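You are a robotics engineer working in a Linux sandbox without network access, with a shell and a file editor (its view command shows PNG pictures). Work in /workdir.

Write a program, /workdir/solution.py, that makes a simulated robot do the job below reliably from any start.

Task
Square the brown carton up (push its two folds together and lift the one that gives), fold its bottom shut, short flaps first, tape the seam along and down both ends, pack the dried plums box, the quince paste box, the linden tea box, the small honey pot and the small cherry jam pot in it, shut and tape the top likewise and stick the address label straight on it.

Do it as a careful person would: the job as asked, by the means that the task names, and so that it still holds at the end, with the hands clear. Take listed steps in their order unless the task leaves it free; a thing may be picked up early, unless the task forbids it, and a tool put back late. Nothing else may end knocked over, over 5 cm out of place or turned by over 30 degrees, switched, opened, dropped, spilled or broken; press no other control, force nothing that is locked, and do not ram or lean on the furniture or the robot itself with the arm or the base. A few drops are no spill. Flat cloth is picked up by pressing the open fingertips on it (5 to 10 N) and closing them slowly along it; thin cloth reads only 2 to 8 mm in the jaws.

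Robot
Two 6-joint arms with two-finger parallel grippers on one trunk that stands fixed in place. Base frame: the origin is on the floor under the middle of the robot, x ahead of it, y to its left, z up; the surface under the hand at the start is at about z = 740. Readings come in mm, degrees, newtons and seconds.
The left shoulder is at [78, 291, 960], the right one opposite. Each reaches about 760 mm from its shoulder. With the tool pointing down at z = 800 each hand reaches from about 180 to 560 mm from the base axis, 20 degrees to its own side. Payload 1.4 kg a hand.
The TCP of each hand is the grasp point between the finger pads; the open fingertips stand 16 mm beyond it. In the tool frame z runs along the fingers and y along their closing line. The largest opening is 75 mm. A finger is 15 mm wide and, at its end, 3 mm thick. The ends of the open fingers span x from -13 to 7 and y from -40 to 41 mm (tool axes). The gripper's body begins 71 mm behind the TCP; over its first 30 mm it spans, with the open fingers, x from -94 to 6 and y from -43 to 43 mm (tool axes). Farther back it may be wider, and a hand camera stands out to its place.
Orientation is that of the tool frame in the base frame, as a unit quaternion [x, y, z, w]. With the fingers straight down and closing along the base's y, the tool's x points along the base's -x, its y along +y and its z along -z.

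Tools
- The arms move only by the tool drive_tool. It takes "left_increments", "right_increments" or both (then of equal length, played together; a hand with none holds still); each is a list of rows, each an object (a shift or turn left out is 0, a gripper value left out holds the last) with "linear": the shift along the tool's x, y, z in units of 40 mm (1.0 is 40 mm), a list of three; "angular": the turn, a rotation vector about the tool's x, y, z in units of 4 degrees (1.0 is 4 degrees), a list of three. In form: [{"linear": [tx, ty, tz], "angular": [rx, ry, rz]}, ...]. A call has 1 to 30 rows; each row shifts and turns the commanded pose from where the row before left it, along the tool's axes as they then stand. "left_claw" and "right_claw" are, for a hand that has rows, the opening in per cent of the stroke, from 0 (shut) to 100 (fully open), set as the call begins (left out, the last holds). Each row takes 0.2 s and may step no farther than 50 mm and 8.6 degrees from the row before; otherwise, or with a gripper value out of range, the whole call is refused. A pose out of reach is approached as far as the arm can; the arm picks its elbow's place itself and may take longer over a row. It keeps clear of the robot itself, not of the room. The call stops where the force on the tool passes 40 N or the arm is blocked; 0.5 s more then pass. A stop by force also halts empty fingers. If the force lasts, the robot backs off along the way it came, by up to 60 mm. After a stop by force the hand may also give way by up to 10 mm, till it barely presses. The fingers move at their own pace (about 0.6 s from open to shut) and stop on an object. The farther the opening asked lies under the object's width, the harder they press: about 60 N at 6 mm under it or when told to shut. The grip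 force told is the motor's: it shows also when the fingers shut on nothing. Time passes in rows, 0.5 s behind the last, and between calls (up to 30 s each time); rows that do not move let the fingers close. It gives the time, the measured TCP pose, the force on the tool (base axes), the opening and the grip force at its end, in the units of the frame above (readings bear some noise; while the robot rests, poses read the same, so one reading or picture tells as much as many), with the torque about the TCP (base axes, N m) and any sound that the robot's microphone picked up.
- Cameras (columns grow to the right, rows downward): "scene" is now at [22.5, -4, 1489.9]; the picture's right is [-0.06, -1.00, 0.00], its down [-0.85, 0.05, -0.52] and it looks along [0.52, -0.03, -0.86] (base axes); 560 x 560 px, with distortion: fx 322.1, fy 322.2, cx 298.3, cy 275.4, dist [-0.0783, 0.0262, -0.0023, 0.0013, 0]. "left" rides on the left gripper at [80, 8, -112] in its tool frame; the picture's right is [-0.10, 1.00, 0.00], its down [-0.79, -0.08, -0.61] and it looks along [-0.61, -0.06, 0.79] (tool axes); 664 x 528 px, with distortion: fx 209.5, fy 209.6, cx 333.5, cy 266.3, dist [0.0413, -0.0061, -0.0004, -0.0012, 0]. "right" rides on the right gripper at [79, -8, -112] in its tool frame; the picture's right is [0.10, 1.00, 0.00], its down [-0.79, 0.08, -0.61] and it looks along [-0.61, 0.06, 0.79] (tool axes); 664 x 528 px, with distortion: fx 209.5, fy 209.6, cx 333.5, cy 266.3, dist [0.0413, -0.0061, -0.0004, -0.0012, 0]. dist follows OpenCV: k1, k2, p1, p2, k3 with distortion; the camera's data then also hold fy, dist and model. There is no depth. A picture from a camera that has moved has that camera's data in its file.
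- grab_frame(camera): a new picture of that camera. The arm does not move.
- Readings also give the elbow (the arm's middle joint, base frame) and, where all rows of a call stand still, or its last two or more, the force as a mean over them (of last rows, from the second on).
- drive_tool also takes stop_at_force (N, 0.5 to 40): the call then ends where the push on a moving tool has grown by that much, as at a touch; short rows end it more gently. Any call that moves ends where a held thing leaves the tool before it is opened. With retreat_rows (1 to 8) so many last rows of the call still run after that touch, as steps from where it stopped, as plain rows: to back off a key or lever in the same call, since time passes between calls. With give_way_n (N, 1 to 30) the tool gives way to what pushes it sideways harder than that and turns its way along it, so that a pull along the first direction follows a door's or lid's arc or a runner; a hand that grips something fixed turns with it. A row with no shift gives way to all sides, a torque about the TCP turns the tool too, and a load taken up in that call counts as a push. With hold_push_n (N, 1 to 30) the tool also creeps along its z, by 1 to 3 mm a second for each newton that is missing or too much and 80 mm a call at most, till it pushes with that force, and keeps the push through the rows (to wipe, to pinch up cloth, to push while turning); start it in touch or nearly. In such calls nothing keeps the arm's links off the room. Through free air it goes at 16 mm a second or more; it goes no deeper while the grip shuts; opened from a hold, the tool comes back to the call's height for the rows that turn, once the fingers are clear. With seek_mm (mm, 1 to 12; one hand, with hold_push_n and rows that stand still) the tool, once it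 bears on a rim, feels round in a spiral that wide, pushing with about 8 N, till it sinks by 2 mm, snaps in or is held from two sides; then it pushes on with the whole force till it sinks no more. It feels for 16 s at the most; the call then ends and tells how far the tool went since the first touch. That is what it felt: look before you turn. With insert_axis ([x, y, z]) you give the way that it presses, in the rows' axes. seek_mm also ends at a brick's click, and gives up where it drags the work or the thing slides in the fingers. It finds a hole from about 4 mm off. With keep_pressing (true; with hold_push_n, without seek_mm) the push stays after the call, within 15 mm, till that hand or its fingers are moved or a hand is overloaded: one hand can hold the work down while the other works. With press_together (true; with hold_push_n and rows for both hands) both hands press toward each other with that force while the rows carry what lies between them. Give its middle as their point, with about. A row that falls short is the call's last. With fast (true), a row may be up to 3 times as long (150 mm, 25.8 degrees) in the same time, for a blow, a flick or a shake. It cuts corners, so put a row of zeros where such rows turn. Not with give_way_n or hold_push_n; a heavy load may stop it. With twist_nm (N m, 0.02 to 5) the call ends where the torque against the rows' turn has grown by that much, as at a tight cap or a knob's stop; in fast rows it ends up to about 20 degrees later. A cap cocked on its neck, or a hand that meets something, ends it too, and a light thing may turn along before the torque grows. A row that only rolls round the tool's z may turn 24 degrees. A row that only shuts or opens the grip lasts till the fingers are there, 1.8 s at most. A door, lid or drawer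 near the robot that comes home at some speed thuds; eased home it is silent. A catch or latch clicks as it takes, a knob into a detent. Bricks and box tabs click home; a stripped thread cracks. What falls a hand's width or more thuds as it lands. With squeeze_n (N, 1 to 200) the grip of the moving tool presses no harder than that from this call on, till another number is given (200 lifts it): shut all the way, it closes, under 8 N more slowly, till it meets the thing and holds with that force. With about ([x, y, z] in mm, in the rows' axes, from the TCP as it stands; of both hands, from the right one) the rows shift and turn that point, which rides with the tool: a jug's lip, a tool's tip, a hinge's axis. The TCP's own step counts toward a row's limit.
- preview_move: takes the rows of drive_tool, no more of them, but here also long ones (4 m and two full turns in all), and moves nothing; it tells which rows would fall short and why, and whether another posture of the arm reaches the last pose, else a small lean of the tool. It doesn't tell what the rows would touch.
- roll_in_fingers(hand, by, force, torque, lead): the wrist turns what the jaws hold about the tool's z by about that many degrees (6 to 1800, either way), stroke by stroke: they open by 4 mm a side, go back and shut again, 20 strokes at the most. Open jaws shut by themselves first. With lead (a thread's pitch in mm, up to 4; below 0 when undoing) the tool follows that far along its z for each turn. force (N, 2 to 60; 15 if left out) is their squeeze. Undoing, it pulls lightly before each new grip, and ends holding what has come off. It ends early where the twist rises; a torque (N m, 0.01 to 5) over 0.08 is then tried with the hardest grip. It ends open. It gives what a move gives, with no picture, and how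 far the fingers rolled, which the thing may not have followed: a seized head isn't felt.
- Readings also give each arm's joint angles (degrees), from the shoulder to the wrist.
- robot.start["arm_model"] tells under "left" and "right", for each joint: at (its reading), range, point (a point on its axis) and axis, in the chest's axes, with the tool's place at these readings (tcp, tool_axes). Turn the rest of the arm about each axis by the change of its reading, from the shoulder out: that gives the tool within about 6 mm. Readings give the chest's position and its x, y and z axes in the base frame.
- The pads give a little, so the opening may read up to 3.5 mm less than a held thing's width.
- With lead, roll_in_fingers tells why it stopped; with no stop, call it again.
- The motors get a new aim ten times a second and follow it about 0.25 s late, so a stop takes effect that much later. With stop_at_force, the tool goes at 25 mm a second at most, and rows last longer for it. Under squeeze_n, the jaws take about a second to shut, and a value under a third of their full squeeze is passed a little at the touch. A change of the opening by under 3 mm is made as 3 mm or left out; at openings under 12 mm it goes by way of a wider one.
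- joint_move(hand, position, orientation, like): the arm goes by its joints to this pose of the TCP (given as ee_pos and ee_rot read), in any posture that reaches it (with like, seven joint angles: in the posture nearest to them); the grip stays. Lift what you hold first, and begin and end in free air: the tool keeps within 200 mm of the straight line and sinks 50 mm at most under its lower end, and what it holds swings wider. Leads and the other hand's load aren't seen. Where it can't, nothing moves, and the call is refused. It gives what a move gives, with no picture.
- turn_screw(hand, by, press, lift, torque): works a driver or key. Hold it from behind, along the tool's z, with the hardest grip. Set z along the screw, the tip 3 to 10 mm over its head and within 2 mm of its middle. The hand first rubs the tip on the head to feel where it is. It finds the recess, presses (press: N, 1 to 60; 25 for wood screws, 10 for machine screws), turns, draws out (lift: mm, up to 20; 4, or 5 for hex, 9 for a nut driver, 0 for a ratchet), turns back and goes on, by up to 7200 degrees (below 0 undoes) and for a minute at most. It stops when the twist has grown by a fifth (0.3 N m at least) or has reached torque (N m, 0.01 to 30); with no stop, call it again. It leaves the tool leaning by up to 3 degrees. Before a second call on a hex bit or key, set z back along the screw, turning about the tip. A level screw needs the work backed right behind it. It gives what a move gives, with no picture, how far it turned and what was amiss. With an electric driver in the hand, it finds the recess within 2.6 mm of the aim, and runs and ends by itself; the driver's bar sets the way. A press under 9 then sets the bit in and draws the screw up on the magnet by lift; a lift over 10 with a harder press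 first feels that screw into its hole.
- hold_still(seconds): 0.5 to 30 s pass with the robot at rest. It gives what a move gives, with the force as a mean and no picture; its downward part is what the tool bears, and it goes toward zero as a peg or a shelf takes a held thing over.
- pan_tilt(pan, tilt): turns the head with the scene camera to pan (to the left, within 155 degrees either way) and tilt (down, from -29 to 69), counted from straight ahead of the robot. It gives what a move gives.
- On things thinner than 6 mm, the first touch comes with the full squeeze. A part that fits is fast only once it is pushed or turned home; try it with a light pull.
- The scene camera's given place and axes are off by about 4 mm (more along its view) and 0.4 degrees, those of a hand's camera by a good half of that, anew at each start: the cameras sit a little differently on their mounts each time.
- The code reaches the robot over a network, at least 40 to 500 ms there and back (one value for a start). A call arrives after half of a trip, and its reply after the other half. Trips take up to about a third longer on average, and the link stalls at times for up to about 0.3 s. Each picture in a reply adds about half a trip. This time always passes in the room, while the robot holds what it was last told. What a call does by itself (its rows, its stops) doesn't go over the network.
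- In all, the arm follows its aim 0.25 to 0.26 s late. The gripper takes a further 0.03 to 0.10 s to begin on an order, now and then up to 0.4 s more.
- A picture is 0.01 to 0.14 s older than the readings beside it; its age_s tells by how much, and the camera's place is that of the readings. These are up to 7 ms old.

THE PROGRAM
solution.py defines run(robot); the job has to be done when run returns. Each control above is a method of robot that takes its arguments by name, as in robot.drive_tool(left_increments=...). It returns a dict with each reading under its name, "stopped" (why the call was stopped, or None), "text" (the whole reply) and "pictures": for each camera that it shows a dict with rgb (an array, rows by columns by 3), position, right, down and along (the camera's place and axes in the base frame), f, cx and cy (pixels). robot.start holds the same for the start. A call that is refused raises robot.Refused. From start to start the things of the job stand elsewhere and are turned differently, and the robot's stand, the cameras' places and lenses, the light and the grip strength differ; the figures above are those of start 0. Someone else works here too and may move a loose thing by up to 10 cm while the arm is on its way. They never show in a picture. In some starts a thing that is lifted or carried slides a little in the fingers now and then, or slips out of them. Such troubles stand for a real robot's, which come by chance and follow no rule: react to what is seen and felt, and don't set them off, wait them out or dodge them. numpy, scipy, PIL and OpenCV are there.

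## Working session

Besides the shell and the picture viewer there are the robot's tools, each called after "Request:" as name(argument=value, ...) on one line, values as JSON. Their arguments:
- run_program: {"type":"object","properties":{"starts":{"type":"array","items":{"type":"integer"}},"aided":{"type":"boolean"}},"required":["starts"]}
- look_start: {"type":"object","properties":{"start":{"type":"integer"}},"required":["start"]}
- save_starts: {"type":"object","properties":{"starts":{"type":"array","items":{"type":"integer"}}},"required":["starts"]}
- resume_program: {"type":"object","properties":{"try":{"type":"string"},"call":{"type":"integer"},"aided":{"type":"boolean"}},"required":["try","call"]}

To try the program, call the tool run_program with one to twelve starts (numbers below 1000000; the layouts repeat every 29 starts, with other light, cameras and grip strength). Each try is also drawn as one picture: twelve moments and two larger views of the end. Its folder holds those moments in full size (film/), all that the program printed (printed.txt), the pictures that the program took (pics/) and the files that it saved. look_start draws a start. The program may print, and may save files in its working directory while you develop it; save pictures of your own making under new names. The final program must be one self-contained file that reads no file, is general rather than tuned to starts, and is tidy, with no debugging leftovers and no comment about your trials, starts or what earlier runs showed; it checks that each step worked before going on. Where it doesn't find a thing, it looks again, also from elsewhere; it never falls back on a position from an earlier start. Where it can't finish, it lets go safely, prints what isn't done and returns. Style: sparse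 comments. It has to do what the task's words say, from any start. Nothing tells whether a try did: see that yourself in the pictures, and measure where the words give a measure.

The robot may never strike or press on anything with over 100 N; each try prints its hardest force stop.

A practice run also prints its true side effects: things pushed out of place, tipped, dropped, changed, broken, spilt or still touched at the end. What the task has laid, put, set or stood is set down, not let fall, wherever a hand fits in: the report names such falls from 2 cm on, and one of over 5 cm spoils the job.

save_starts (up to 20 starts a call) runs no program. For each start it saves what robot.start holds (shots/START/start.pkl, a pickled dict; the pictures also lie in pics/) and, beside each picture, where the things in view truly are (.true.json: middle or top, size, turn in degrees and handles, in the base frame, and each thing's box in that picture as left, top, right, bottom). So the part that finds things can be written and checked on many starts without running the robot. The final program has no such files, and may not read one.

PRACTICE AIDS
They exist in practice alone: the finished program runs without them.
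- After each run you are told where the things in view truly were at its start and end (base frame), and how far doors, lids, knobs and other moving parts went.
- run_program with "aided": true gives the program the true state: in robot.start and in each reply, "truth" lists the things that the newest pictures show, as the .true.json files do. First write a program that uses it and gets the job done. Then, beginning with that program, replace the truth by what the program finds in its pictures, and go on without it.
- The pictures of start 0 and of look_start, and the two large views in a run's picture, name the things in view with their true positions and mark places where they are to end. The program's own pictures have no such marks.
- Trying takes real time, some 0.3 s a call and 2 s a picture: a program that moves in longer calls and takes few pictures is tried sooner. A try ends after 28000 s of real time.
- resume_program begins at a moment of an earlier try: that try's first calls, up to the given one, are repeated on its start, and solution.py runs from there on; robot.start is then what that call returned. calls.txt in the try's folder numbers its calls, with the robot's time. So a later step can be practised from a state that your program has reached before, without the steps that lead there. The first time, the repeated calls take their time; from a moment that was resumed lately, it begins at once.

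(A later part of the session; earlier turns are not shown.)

```bash
cd /workdir; wc -l src/*.py dev/*.py; cat src/a_core.py src/b_motion.py src/c_carton.py
```

```text
   353 src/a_core.py
   168 src/b_motion.py
    58 src/c_carton.py
   220 src/d_view.py
   314 src/e_eyes.py
   134 src/f_plan.py
   199 src/g_hands.py
   227 src/h_folding.py
   204 src/i_taping.py
   230 src/j_job.py
    71 dev/calfit.py
    17 dev/calmodel.py
    43 dev/calmodel2.py
    11 dev/cam.py
    82 dev/dry.py
    61 dev/ds.py
    37 dev/kin.py
     6 dev/lay.py
    37 dev/layouts.py
    41 dev/lib0.py
    16 dev/mont.py
    28 dev/old.py
    13 dev/ov.py
    18 dev/psearch.py
     7 dev/q.py
     7 dev/q2.py
   381 dev/rig.py
   143 dev/rig0.py
    20 dev/s1.py
    18 dev/s2.py
    17 dev/s3.py
    22 dev/spy.py
    98 dev/steps.py
    12 dev/summ.py
     8 dev/ts2.py
    28 dev/tsearch.py
    16 dev/view.py
     5 dev/vs2.py
    35 dev/vsearch.py
  3405 total
import itertools
from contextlib import contextmanager, suppress
from functools import lru_cache

import cv2
import numpy as np
from scipy import ndimage
from scipy.spatial.transform import Rotation, Slerp

TABLE = 740.0
X, Y, Z = np.eye(3)
SIDES = ('left', 'right')
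SIGN = {'left': 1, 'right': -1}
JOINTS = [0, 1, 3, 4, 5, 6]
STIFFNESS = np.array([80., 80, 80, 10, 10, 10])          # N m per radian
UPPER_ARM, FOREARM, HAND_LINK, ELBOW_KINK = 264., 252.2, 74., 13.76
WRIST = np.array([-44., 0, -166.3])                      # where the last two joint axes meet, in the tool frame
DEADBAND = np.array([.22, .9, .72, .7, .8, .58])         # degrees that friction holds a joint back
MOST_BIAS = np.array([2., 2.5, 2.5, 7, 7, 6])
LINK_BALLS = 17


class Trouble(Exception):
    pass


# ---------------------------------------------------------------- geometry

def unit(v):
    return np.asarray(v, float) / np.linalg.norm(v)


def turn(axis, degrees):
    x, y, z = unit(axis)
    cross, angle = np.array([[0, -z, y], [z, 0, -x], [-y, x, 0]]), np.radians(degrees)[..., None, None]
    return np.eye(3) + np.sin(angle) * cross + (1 - np.cos(angle)) * (cross @ cross)


def frame(place=(0, 0, 0), axes=np.eye(3)):
    pose = np.zeros((*np.broadcast_shapes(np.shape(place)[:-1], axes.shape[:-2]), 4, 4))
    pose[..., :3, :3], pose[..., :3, 3], pose[..., 3, 3] = axes, place, 1
    return pose


def xyz(x, y, z):
    return np.stack(np.broadcast_arrays(x, y, z), -1).astype(float)


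def ways(*choices):
    """All combinations, as one array for each list of choices."""
    return np.array(list(itertools.product(*choices)), float).T


def apply(pose, points):
    return np.asarray(points, float) @ pose[:3, :3].T + pose[:3, 3]


def inverse(pose):
    return frame(-pose[:3, :3].T @ pose[:3, 3], pose[:3, :3].T)


def nudge(pose, step):
    """The pose shifted by step[:3] mm and turned in place by step[3:] degrees, in base axes."""
    return frame(pose[:3, 3] + step[:3], cv2.Rodrigues(np.radians(step[3:]))[0] @ pose[:3, :3])


def gap(a, b):
    """The step that nudges pose a to pose b."""
    spin = Rotation.from_matrix(b[:3, :3] @ a[:3, :3].T).as_rotvec(degrees=True)
    return np.r_[b[:3, 3] - a[:3, 3], spin]


def pointing(along, closing):
    """Tool axes with the fingers along one direction, closing along another."""
    z = unit(along)
    y = unit(closing - z * (z @ closing))
    return np.c_[np.cross(y, z), y, z]


def line(a, b, mm=10., degrees=None):
    step = gap(a, b)
    count = max(1, np.linalg.norm(step[:3]) / mm, np.linalg.norm(step[3:]) / (degrees or min(7, mm / 3)))
    return [nudge(a, step * t) for t in np.linspace(0, 1, int(np.ceil(count)) + 1)[1:]]


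def route(poses, mm=10., degrees=None):
    return [p for a, b in zip(poses, poses[1:]) for p in line(a, b, mm, degrees)]


def wrap(degrees, period=360.):
    return (degrees + period / 2) % period - period / 2


def heading(v):
    return np.degrees(np.arctan2(v[1], v[0]))


def level(degrees):
    return xyz(np.cos(np.radians(degrees)), np.sin(np.radians(degrees)), 0)


def stand(x, y, yaw, z=TABLE):
    return frame(xyz(x, y, z), turn(Z, yaw))


def spot(pose):
    return np.array([*pose[:2, 3], heading(pose[:3, 0])])


def grid(*axes):
    return np.stack(np.meshgrid(*axes, indexing='ij'), -1).astype(float).squeeze()


DOWN = pointing(-Z, Y)
TIP = np.array([-1., 0, 15])


def tip_at(place, axes, point=TIP):
    return frame(place, axes) @ frame(-np.asarray(point, float))


def back(pose, mm):
    return pose @ frame(-Z * mm)


def lifted(pose, mm):
    return frame(np.multiply.outer(mm, Z)) @ pose


# ---------------------------------------------------------------- arms

class Arm:
    """One arm. Poses and joint angles are true ones unless they are called read or sent."""

    def __init__(self, start, side):
        model = start['arm_model'][side]
        chest = frame(start['chest position'], Rotation.from_matrix(np.array(start['chest axes']).T).as_matrix())
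        self.side = side
        self.zero = np.array(model['at'])[JOINTS]
        self.limits = np.array(model['range'])[JOINTS] + [2, -2]
        self.limits[2, 0] = 22
        self.points = apply(chest, np.array(model['point'])[JOINTS])
        self.axes = np.array([unit(chest[:3, :3] @ a) for a in np.array(model['axis'])[JOINTS]])
        self.tool = chest @ frame(model['tcp'], Rotation.from_matrix(np.array(model['tool_axes']).T).as_matrix())
        self.offset, self.base, self.busy = np.zeros(6), np.eye(4), False      # offset and base are the calibration
        self.hold(None)
        self.read(start)
        self.lens = inverse(self.read_pose) @ camera_pose(start['pictures'][side])
        self.reset()

    def hold(self, thing, grasp=np.eye(4)):
        """Notes what the hand holds; grasp is the tool's pose in the thing's frame."""
        self.thing, self.grasp, self.weight, self.middle, self.load = thing, grasp, 0., np.zeros(3), np.zeros((0, 4))
        if thing:
            self.weight, self.middle, self.load = thing.weight, apply(inverse(grasp), thing.middle), filling(moved(inverse(grasp), thing.body))

    @contextmanager
    def as_if(self, thing=None, grasp=None, **state):
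        saved = dict(vars(self))
        if thing:
            self.hold(thing, grasp)
        vars(self).update(state)
        try:
            yield
        finally:
            vars(self).update(saved)

    def read(self, reply):
        self.read_pose = frame(reply[self.side + '_ee_pos'], Rotation.from_quat(reply[self.side + '_ee_rot']).as_matrix())
        self.read_q = np.array(reply[self.side + '_joint angles'])[JOINTS]
        self.width = reply[self.side + '_gripper_width']

    def reset(self):
        self.sent, self.sent_q = self.read_pose, self.read_q
        self.aim, self.rub, self.lead, self.bias = self.q, np.zeros(6), np.zeros(6), np.zeros(6)
        self.anchored = False

    @property
    def q(self):
        return self.read_q + self.slack(self.read_q)

    @property
    def pose(self):
        return self.forward(self.q) @ inverse(self.nominal(self.read_q)) @ self.read_pose

    @property
    def goal(self):
        return self.forward(self.aim)

    def links(self, q):
        """Tool pose, joint places and joint axes for one or many sets of joint angles."""
        angles = np.radians(np.asarray(q) - self.zero)
        pose = np.broadcast_to(self.base, (*angles.shape[:-1], 4, 4)).copy()
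        axes, place, points, directions = pose[..., :3, :3], pose[..., :3, 3], [], []
        for point, axis, angle in zip(self.points, self.axes, np.moveaxis(angles, -1, 0)):
            points.append(axes @ point + place)
            directions.append(axes @ axis)
            cross, angle = np.cross(np.eye(3), axis), angle[..., None, None]
            axes[:] = axes @ (np.eye(3) + np.sin(angle) * cross + (1 - np.cos(angle)) * (cross @ cross))
            place[:] = points[-1] - axes @ point
        return pose @ self.tool, np.stack(points, -2), np.stack(directions, -2)

    def forward(self, q):
        return self.links(q)[0]

    def nominal(self, q):
        return inverse(self.base) @ self.forward(q)

    def slack(self, q):
        """How far the joints truly stand from their readings: their offsets, and the play and flex under the hand's weight."""
        pose, points, directions = self.links(q)
        middle = pose[..., None, :3, 3] + pose[..., None, :3, :3] @ [-35, 0, -120]
        torque = (np.cross(middle - points, -Z * .012) * directions).sum(-1)
        return self.offset + .18 * np.tanh(5 * torque) + 1.5 * torque / STIFFNESS

    def balls(self, q):
        """The room that hand, load and arm take, for each row of joint angles."""
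        poses, points, directions = self.links(np.reshape(q, (-1, 6)))
        hand = np.vstack([hand_balls(self.width), self.load])
        centres = hand[:, :3] @ poses[:, :3, :3].transpose(0, 2, 1) + poses[:, None, :3, 3]
        wrist = poses[:, :3, 3] + poses[:, :3, :3] @ WRIST
        shoulder, elbow, knuckle = points[:, 1], points[:, 2], points[:, 3]
        side = directions[:, 1] * np.sign(np.cross(Z, wrist - points[:, 0])[:, None] @ directions[:, 1, :, None])[:, 0]
        kink = elbow + (knuckle - elbow) * .056 + np.cross(knuckle - elbow, side) * .231
        motor = np.cross(wrist - knuckle, side) / HAND_LINK * 60
        bones = ((shoulder - Z * 40, elbow, 7), (kink, knuckle, 7), (knuckle + motor * .35, wrist + motor, 3))
        centres = np.concatenate([*[np.linspace(a, b, n, axis=1) for a, b, n in bones], centres], 1)
        radii = np.r_[np.repeat([42., 38, 35], [7, 7, 3]), hand[:, 3]]
        return np.concatenate([centres, np.broadcast_to(radii[:, None], (len(poses), len(radii), 1))], -1)

    def jacobian(self, q, point=(0, 0, 0)):
        pose, points, directions = self.links(q)
        point = apply(pose, point)
        return pose, np.vstack([np.cross(directions, point - points).T, directions.T])

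    def joints(self, poses):
        """Joint angles for many poses, and how many degrees each pose is from the nearest limit."""
        poses = inverse(self.base) @ np.asarray(poses)
        axes = poses[..., :3, :3]
        wrist = poses[..., :3, 3] + axes @ WRIST - self.points[0] * [1, 1, 0]
        pan = np.arctan2(wrist[..., 1], wrist[..., 0])
        out = np.stack([np.cos(pan), np.sin(pan), 0 * pan], -1)
        side = np.cross(Z, out)
        along = axes[..., 2]
        dip = np.arctan2(-along[..., 2], (along * out).sum(-1))
        reach = np.hypot(wrist[..., 0], wrist[..., 1]) - 20 - HAND_LINK * np.cos(dip)
        rise = wrist[..., 2] - self.points[1, 2] + HAND_LINK * np.sin(dip)
        span = np.hypot(reach, rise)
        bend = np.arccos(np.clip((span ** 2 - UPPER_ARM ** 2 - FOREARM ** 2) / (2 * UPPER_ARM * FOREARM), -1, 1))
        shoulder = np.arctan2(reach, rise) - np.arctan2(FOREARM * np.sin(bend), UPPER_ARM + FOREARM * np.cos(bend))
        below = -out * np.sin(dip)[..., None] - Z * np.cos(dip)[..., None]
        roll = np.arctan2(-(below * axes[..., 1]).sum(-1), (below * axes[..., 0]).sum(-1))
        sway = np.arcsin(np.clip((along * side).sum(-1), -1, 1))
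        mirror = -SIGN[self.side]
        q = np.degrees(np.stack([pan * mirror, shoulder, bend, dip - shoulder - bend, -sway * mirror, roll * mirror], -1))
        q = wrap(q + [0, 0, ELBOW_KINK, 90 - ELBOW_KINK, 90, 0])
        read = q - self.offset
        return q, np.minimum(read - self.limits[:, 0], self.limits[:, 1] - read).min(-1)

    def solve(self, poses):
        """Joint angles for a pose or a path, or None where any of it is out of reach."""
        q, room = self.joints(poses)
        return q if room.min() >= 0 else None

    def give(self, q, force, point=(0, 0, 0)):
        """How far the command has to lead the joints to exert a force (and a torque, in N mm) at a point of the tool."""
        return np.degrees(self.jacobian(q, point)[1][:len(force)].T @ force / 1000 / STIFFNESS)

    def correct(self, point=None, normal=None, gain=.7):
        """Adds the joints' error to the command, except for what a surface that the point bears on accounts for."""
        error = self.aim - self.q
        if normal is not None:
            lever = normal @ self.jacobian(self.q, point)[1][:3]
            error = error - lever / STIFFNESS * (lever @ error) / (lever @ (lever / STIFFNESS))
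        self.bias = np.clip(self.bias + gain * error, -MOST_BIAS, MOST_BIAS)

    def rows(self, path, leads):
        """Rows for a joint path; the command runs ahead of each joint by its friction."""
        rows = []
        for q, lead in zip(path, leads):
            self.rub = np.clip(self.rub + (q - self.aim) / .15, -1, 1)
            self.aim, self.lead = q, lead
            if self.weight:
                lead = lead + self.give(q, Z * self.weight, self.middle)
            low, high = (self.limits + [-1.5, 1.5]).T
            self.sent_q = np.clip(q - self.slack(q) + lead + self.bias + self.rub * (DEADBAND + .15 * np.abs(lead)), low, high)
            steps = []
            for pose in line(self.sent, self.nominal(self.sent_q), 48, 8.4):
                step = gap(self.sent, pose).reshape(2, 3) @ self.sent[:3, :3]
                steps.append({'linear': (step[0] / 40).tolist(), 'angular': (step[1] / 4).tolist()})
                self.sent = pose
            rows.append(steps)
        return rows


def camera_pose(picture):
    axes = np.c_[picture['right'], picture['down'], picture['along']]
    return frame(picture['position'], Rotation.from_matrix(axes).as_matrix())


# ---------------------------------------------------------------- room taken by the arms

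def chain(a, b, radius, count):
    return np.c_[np.linspace(a, b, count), np.broadcast_to(radius, count)]


@lru_cache(maxsize=64)
def hand_balls(width):
    """The hand as balls (x, y, z, radius) in the tool frame."""
    parts = [chain([-44, 0, -105], [-44, 0, -185], 32, 4),
             chain([0, 0, -125], [70, 0, -122], 10, 5), chain([83, 0, -118], [83, 0, -118], 24, 1)]
    for y in (-30, -10, 10, 30):
        parts.append(chain([-7, y, -78], [-81, y, -78], 15, 5))
    for z, back, thick in ((13, -9, 3), (4, -14, 6), (-7, -23, 9), (-20, -35, 12), (-36, -57, 17), (-54, -94, 23)):
        r = thick / 2
        for side in (-1, 1):
            y = side * (width / 2 + r)
            parts.append(chain([6 - r, y, z], [back + r, y, z], r, 3 + (z < -30) + (z < -50)))
    return np.vstack(parts)


def box_distance(balls, pose, half):
    reach = np.abs((balls[..., :3] - pose[:3, 3]) @ pose[:3, :3]) - half
    return np.linalg.norm(np.maximum(reach, 0), axis=-1) + np.minimum(reach.max(-1), 0) - balls[..., 3]


def ball_distance(a, b):
    between = np.linalg.norm(a[..., :, None, :3] - b[..., None, :, :3], axis=-1) - a[..., :, None, 3] - b[..., None, :, 3]
    return between.min((-1, -2))


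def block(pose, size):
    return pose, np.asarray(size, float) / 2


def cuboid(low, high):
    return block(frame(np.add(low, high) / 2), np.subtract(high, low))


def moved(pose, blocks):
    return [(pose @ place, half) for place, half in blocks]


def filling(blocks):
    balls = []
    for pose, half in blocks:
        radius = half.min()
        centres = ways(*[np.linspace(radius - h, h - radius, int(np.ceil(1.3 * (h / radius - 1.2))) + 1) for h in half]).T
        balls.append(np.c_[apply(pose, centres), np.full(len(centres), radius + 2)])
    return np.vstack(balls)


BODY = [block(frame([31, 0, 872]), [208, 830, 40]), block(frame([-37, 0, 1200]), [90, 90, 700])]
from a_core import *


# ---------------------------------------------------------------- moving

class Mover:
    """Both arms, and the blocks that free moves keep clear of."""

    def __init__(self, robot):
        self.robot, self.reply = robot, robot.start
        self.arms = {side: Arm(robot.start, side) for side in SIDES}
        self.left, self.right = self.arms['left'], self.arms['right']
        self.blocks = {'table': [block(frame([650, 0, TABLE - 50]), [800, 2000, 100])]}
        self.dice, self.sounds = np.random.default_rng(0), []

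    def take(self, reply):
        self.reply = reply
        self.sounds += [sound for sound in ('rip', 'snap') for row in reply['text'].split('\n') if row.startswith('heard') and sound in row]
        for arm in self.arms.values():
            arm.read(reply)
        return reply

    def wait(self, seconds):
        self.take(self.robot.hold_still(seconds=seconds))

    def other(self, arm):
        return self.right if arm is self.left else self.left

    def self_room(self, arm, q):
        """The robot keeps clear of itself by its readings."""
        balls = arm.balls(q - arm.offset)
        balls[..., :3] = apply(inverse(arm.base), balls[..., :3])
        body = np.min([box_distance(balls[:, 10:], *b).min(-1) for b in BODY], 0)
        return np.minimum(body - 31, ball_distance(balls[:, LINK_BALLS:], balls[:, :5]) - 15)

    def room(self, arm, q, margin=20, ignore=(), alone=False):
        """For each row of joint angles, the clearance in mm beyond the margins."""
        balls = arm.balls(q)
        room = [self.self_room(arm, q)]
        if not alone:
            other = self.other(arm)
            room.append(ball_distance(balls, other.balls(other.aim)) - 35)
        for name, blocks in self.blocks.items():
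            if name not in ignore:
                room += [box_distance(balls, *b).min(-1) - margin for b in blocks]
        return np.min(room, 0)

    def drive(self, paths, leads=None, rest=2, preview=False, regardless=False, **options):
        """Plays joint paths, one for each arm that moves. With preview, it moves nothing and returns False if the robot objects."""
        count = max(map(len, paths.values())) + rest
        leads = {arm: padded((leads or {}).get(arm, [arm.lead]), count) for arm in paths}
        saved = {arm: dict(vars(arm)) for arm in paths}
        steps = {arm: arm.rows(padded(path, count), leads[arm]) for arm, path in paths.items()}
        rows = {arm: [] for arm in paths}
        for i in range(count):
            longest = max(len(s[i]) for s in steps.values())
            for arm in paths:
                rows[arm] += steps[arm][i] + [{}] * (longest - len(steps[arm][i]))
        count = len(rows[arm])
        for i, part in enumerate(np.array_split(np.arange(count), -(-count // 30))):
            call = {arm.side + '_increments': [rows[arm][k] for k in part] for arm in paths}
            if preview and not i and 'fall short' in self.robot.preview_move(**call)['text']:
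                for arm in paths:
                    vars(arm).update(saved[arm])
                return False
            reply = self.take(self.robot.drive_tool(**call, **options))
            if reply['stopped'] or 'out of reach' in reply['text']:
                for arm in self.arms.values():
                    arm.reset()
                if not (regardless and 'left the tool' in reply['text']):
                    raise Trouble(reply['stopped'] or 'an arm fell short of its path')
                done = sum(np.abs(np.array(padded(path, len(leads[arm]))) - arm.q).sum(1) for arm, path in paths.items()).argmin()
                return self.drive({arm: padded(path, len(leads[arm]))[done:] for arm, path in paths.items()},
                                  {arm: leads[arm][done:] for arm in paths}, regardless=True)
        return True

    def anchor(self, arm):
        """Makes the robot's commanded pose known again; for a hand in free air."""
        arm.sent = arm.nominal(arm.sent_q)
        spin = Rotation.from_matrix(arm.sent[:3, :3]).as_quat()
        self.take(self.robot.joint_move(hand=arm.side, position=arm.sent[:3, 3].tolist(), orientation=spin.tolist()))
        arm.anchored = True

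    def push(self, *moves, **options):
        """Each move is (arm, poses) or (arm, poses, forces that the tool is to exert along them)."""
        paths, leads = {}, {}
        for arm, poses, *forces in moves:
            paths[arm] = arm.solve(poses)
            if paths[arm] is None:
                raise Trouble('the %s hand cannot reach along its path' % arm.side)
            forces = np.asarray(forces[0] if forces else np.zeros(3), float)
            forces = np.broadcast_to(forces, (len(poses), forces.shape[-1]))
            leads[arm] = [arm.give(q, force) for q, force in zip(paths[arm], forces)]
        return self.drive(paths, leads, **options)

    def follow(self, arm, poses, forces=np.zeros(3), point=None, normals=None, step=3):
        """Like push, but a few rows at a time, correcting as it goes."""
        forces = np.broadcast_to(forces, (len(poses), np.shape(forces)[-1]))
        for i in range(0, len(poses), step):
            last = min(i + step, len(poses)) - 1
            self.push((arm, poses[i:i + step], forces[i:i + step]), rest=0)
            arm.correct(point, None if normals is None else normals[last])

    def slide(self, arm, *poses, mm=12, **options):
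        return self.push((arm, route([arm.goal, *poses], mm)), **options)

    def travel(self, arm, pose, margin=20, ignore=(), pace=6):
        """A free move around the known blocks."""
        goal = arm.solve(pose) if np.ndim(pose) == 2 else np.array(pose, float)
        if goal is None:
            raise Trouble('the %s hand cannot reach a pose' % arm.side)
        ends = np.minimum(self.room(arm, [arm.aim, goal], margin, ignore), 0)

        def free(a, b):
            path = joint_line(a, b, 2.5)
            near = np.linalg.norm(arm.forward(path)[:, None, :3, 3] - arm.forward([arm.aim, goal])[:, :3, 3], axis=-1)
            return (self.room(arm, path, margin, ignore) >= np.minimum(ends - 2 + near / 5, 0).min(-1)).all()

        for stops in self.detours(arm, goal, free):
            arm.bias = np.zeros(6)
            path = np.vstack([joint_line(a, b, pace) for a, b in zip(stops, stops[1:])])
            if self.drive({arm: path}, {arm: [np.zeros(6)]}, preview=True):
                return arm.anchored or self.anchor(arm)
        raise Trouble('no free way for the %s hand' % arm.side)

    def detours(self, arm, goal, free):
        start = arm.aim
        if free(start, goal):
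            yield [start, goal]
        spread = self.dice.normal(size=(500, 6)) * [14, 18, 20, 22, 15, 20] * self.dice.uniform(.3, 2, (500, 1))
        vias = start + (goal - start) * self.dice.uniform(size=(500, 1)) + spread + [0, -10, -8, 0, 0, 0]
        vias = np.clip(vias, *(arm.limits + arm.offset[:, None] + [3, -3]).T)
        vias = vias[self.room(arm, vias) > 0]
        cost = sum(np.linalg.norm((vias - end) * [1.5, 1.5, 1, .7, .5, .3], axis=1) for end in (start, goal))
        outs, ins = [], []
        for via in vias[np.argsort(cost)]:
            leaves, arrives = free(start, via), free(via, goal)
            if leaves and arrives:
                yield [start, via, goal]
            outs += [via] * int(leaves)
            ins += [via] * int(arrives)
        for a, b in itertools.product(outs[:20], ins[:20]):
            if free(a, b):
                yield [start, a, b, goal]

    def grip(self, arm, mm, **options):
        self.take(self.robot.drive_tool(**{arm.side + '_increments': [{}], arm.side + '_claw': mm / .75}, **options))
        return arm.width

    def settle(self, arm, mm=1.5, times=4):
        """Takes out what friction and sag have left of the error, in free air."""
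        for _ in range(times):
            error = arm.aim - arm.q
            if np.linalg.norm(gap(arm.pose, arm.goal) * [1, 1, 1, 1.5, 1.5, 1.5]) < mm:
                return
            off = np.abs(error) > .12
            turned = off & (arm.rub * error < 0)
            arm.bias = arm.bias + error * (off & ~turned) * .9
            arm.rub = np.where(off, np.sign(error), arm.rub)
            self.drive({arm: [arm.aim]}, rest=1)


def padded(rows, count):
    return list(rows) + [rows[-1]] * (count - len(rows))


def joint_line(a, b, degrees):
    return np.linspace(a, b, int(np.abs((b - a) * [1.3, 1.3, 1, .8, .8, .6]).max() / degrees) + 2)[1:]
from b_motion import *


# ---------------------------------------------------------------- the carton

HALF = np.array([111.7, 76.5, 50.5])      # to the middle of the card; x runs along the seam
FLAP, CARD = 75.5, 3.5
OUTSIDE = HALF + CARD / 2
ON_FLAPS, ON_BOTTOM = TABLE + HALF[2] + FLAP, TABLE + OUTSIDE[2]      # heights of its middle
SHORT_FLAPS, LONG_FLAPS = ((1, 0), (-1, 0)), ((0, 1), (0, -1))
FLAPS = SHORT_FLAPS + LONG_FLAPS
FOOT = [cuboid([-OUTSIDE[0], -OUTSIDE[1], 0], [OUTSIDE[0], OUTSIDE[1], 100])]


def flat_carton():
    """Seen with the long wall of its lower layer on the left; x runs from its bottom flaps to its top flaps."""
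    blocks = []
    for a, b, wall in (([-35, 1.75], [185, 1.75], 50.7), ([-185, 11], [35, 11], 50.7), ([35, 11], [185, 5.5], 47.2), ([-185, 7], [-35, 1.75], 47.2)):
        a, b = np.r_[0, a], np.r_[0, b]
        middle, width = frame((a + b) / 2, np.c_[X, unit(b - a), np.cross(X, unit(b - a))]), np.linalg.norm(b - a)
        blocks.append(block(middle, [2 * wall, width, CARD]))
        blocks += [block(middle @ frame(X * end * (wall + FLAP / 2)), [FLAP, width - 6, CARD]) for end in (-1, 1)]
    return blocks


FLAT, FLAT_FOOT = flat_carton(), [cuboid([-126, -185, 0], [126, 185, 8])]
LOWER_WALL = frame([0, 75, 0])      # in the frame of the flat carton


def tube(base, angle):
    """The carton lying on a long wall, whose middle is at base, and opened by this angle."""
    rise = turn(X, -angle) @ -Y * 2 * HALF[1]
    a, b = np.array([[0, HALF[0], CARD / 2], [0, -HALF[0], CARD / 2]])
    corners = [a, b, b + rise, a + rise]
    return [block(base @ frame((p + q) / 2, np.c_[X, unit(q - p), np.cross(X, unit(q - p))]), [2 * (HALF[2] + FLAP), np.linalg.norm(q - p), CARD])
            for p, q in zip(corners, corners[1:] + corners[:1])]


def flap_frame(box, flap, angle):
    """At an upper flap's hinge: x along it, y out of the flap's outer face, z toward its free edge."""
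    out = np.array([*flap, 0.])
    return box @ frame(out * HALF + Z * (HALF[2] - CARD * abs(flap[0])), np.c_[np.cross(out, Z), out, Z] @ turn(X, angle))


def panels(box, angles):
    """The walls, down to the table, and then the upper flaps as blocks."""
    walls, flaps = [], []
    for flap in FLAPS:
        width, hinge = 2 * HALF[abs(flap[0])], flap_frame(box, flap, 0)
        depth = hinge[2, 3] - TABLE
        walls.append(block(hinge @ frame([0, 0, -depth / 2]), [width + CARD, CARD, depth]))
        flaps.append(block(flap_frame(box, flap, angles[flap]) @ frame([0, 0, FLAP / 2]), [width - 7, CARD, FLAP]))
    return walls + flaps


def solid(box, above=0.):
    """The standing carton as one block, up to so far above its walls."""
    return moved(box, [cuboid([-OUTSIDE[0], -OUTSIDE[1], TABLE - box[2, 3]], OUTSIDE + Z * above)])
```

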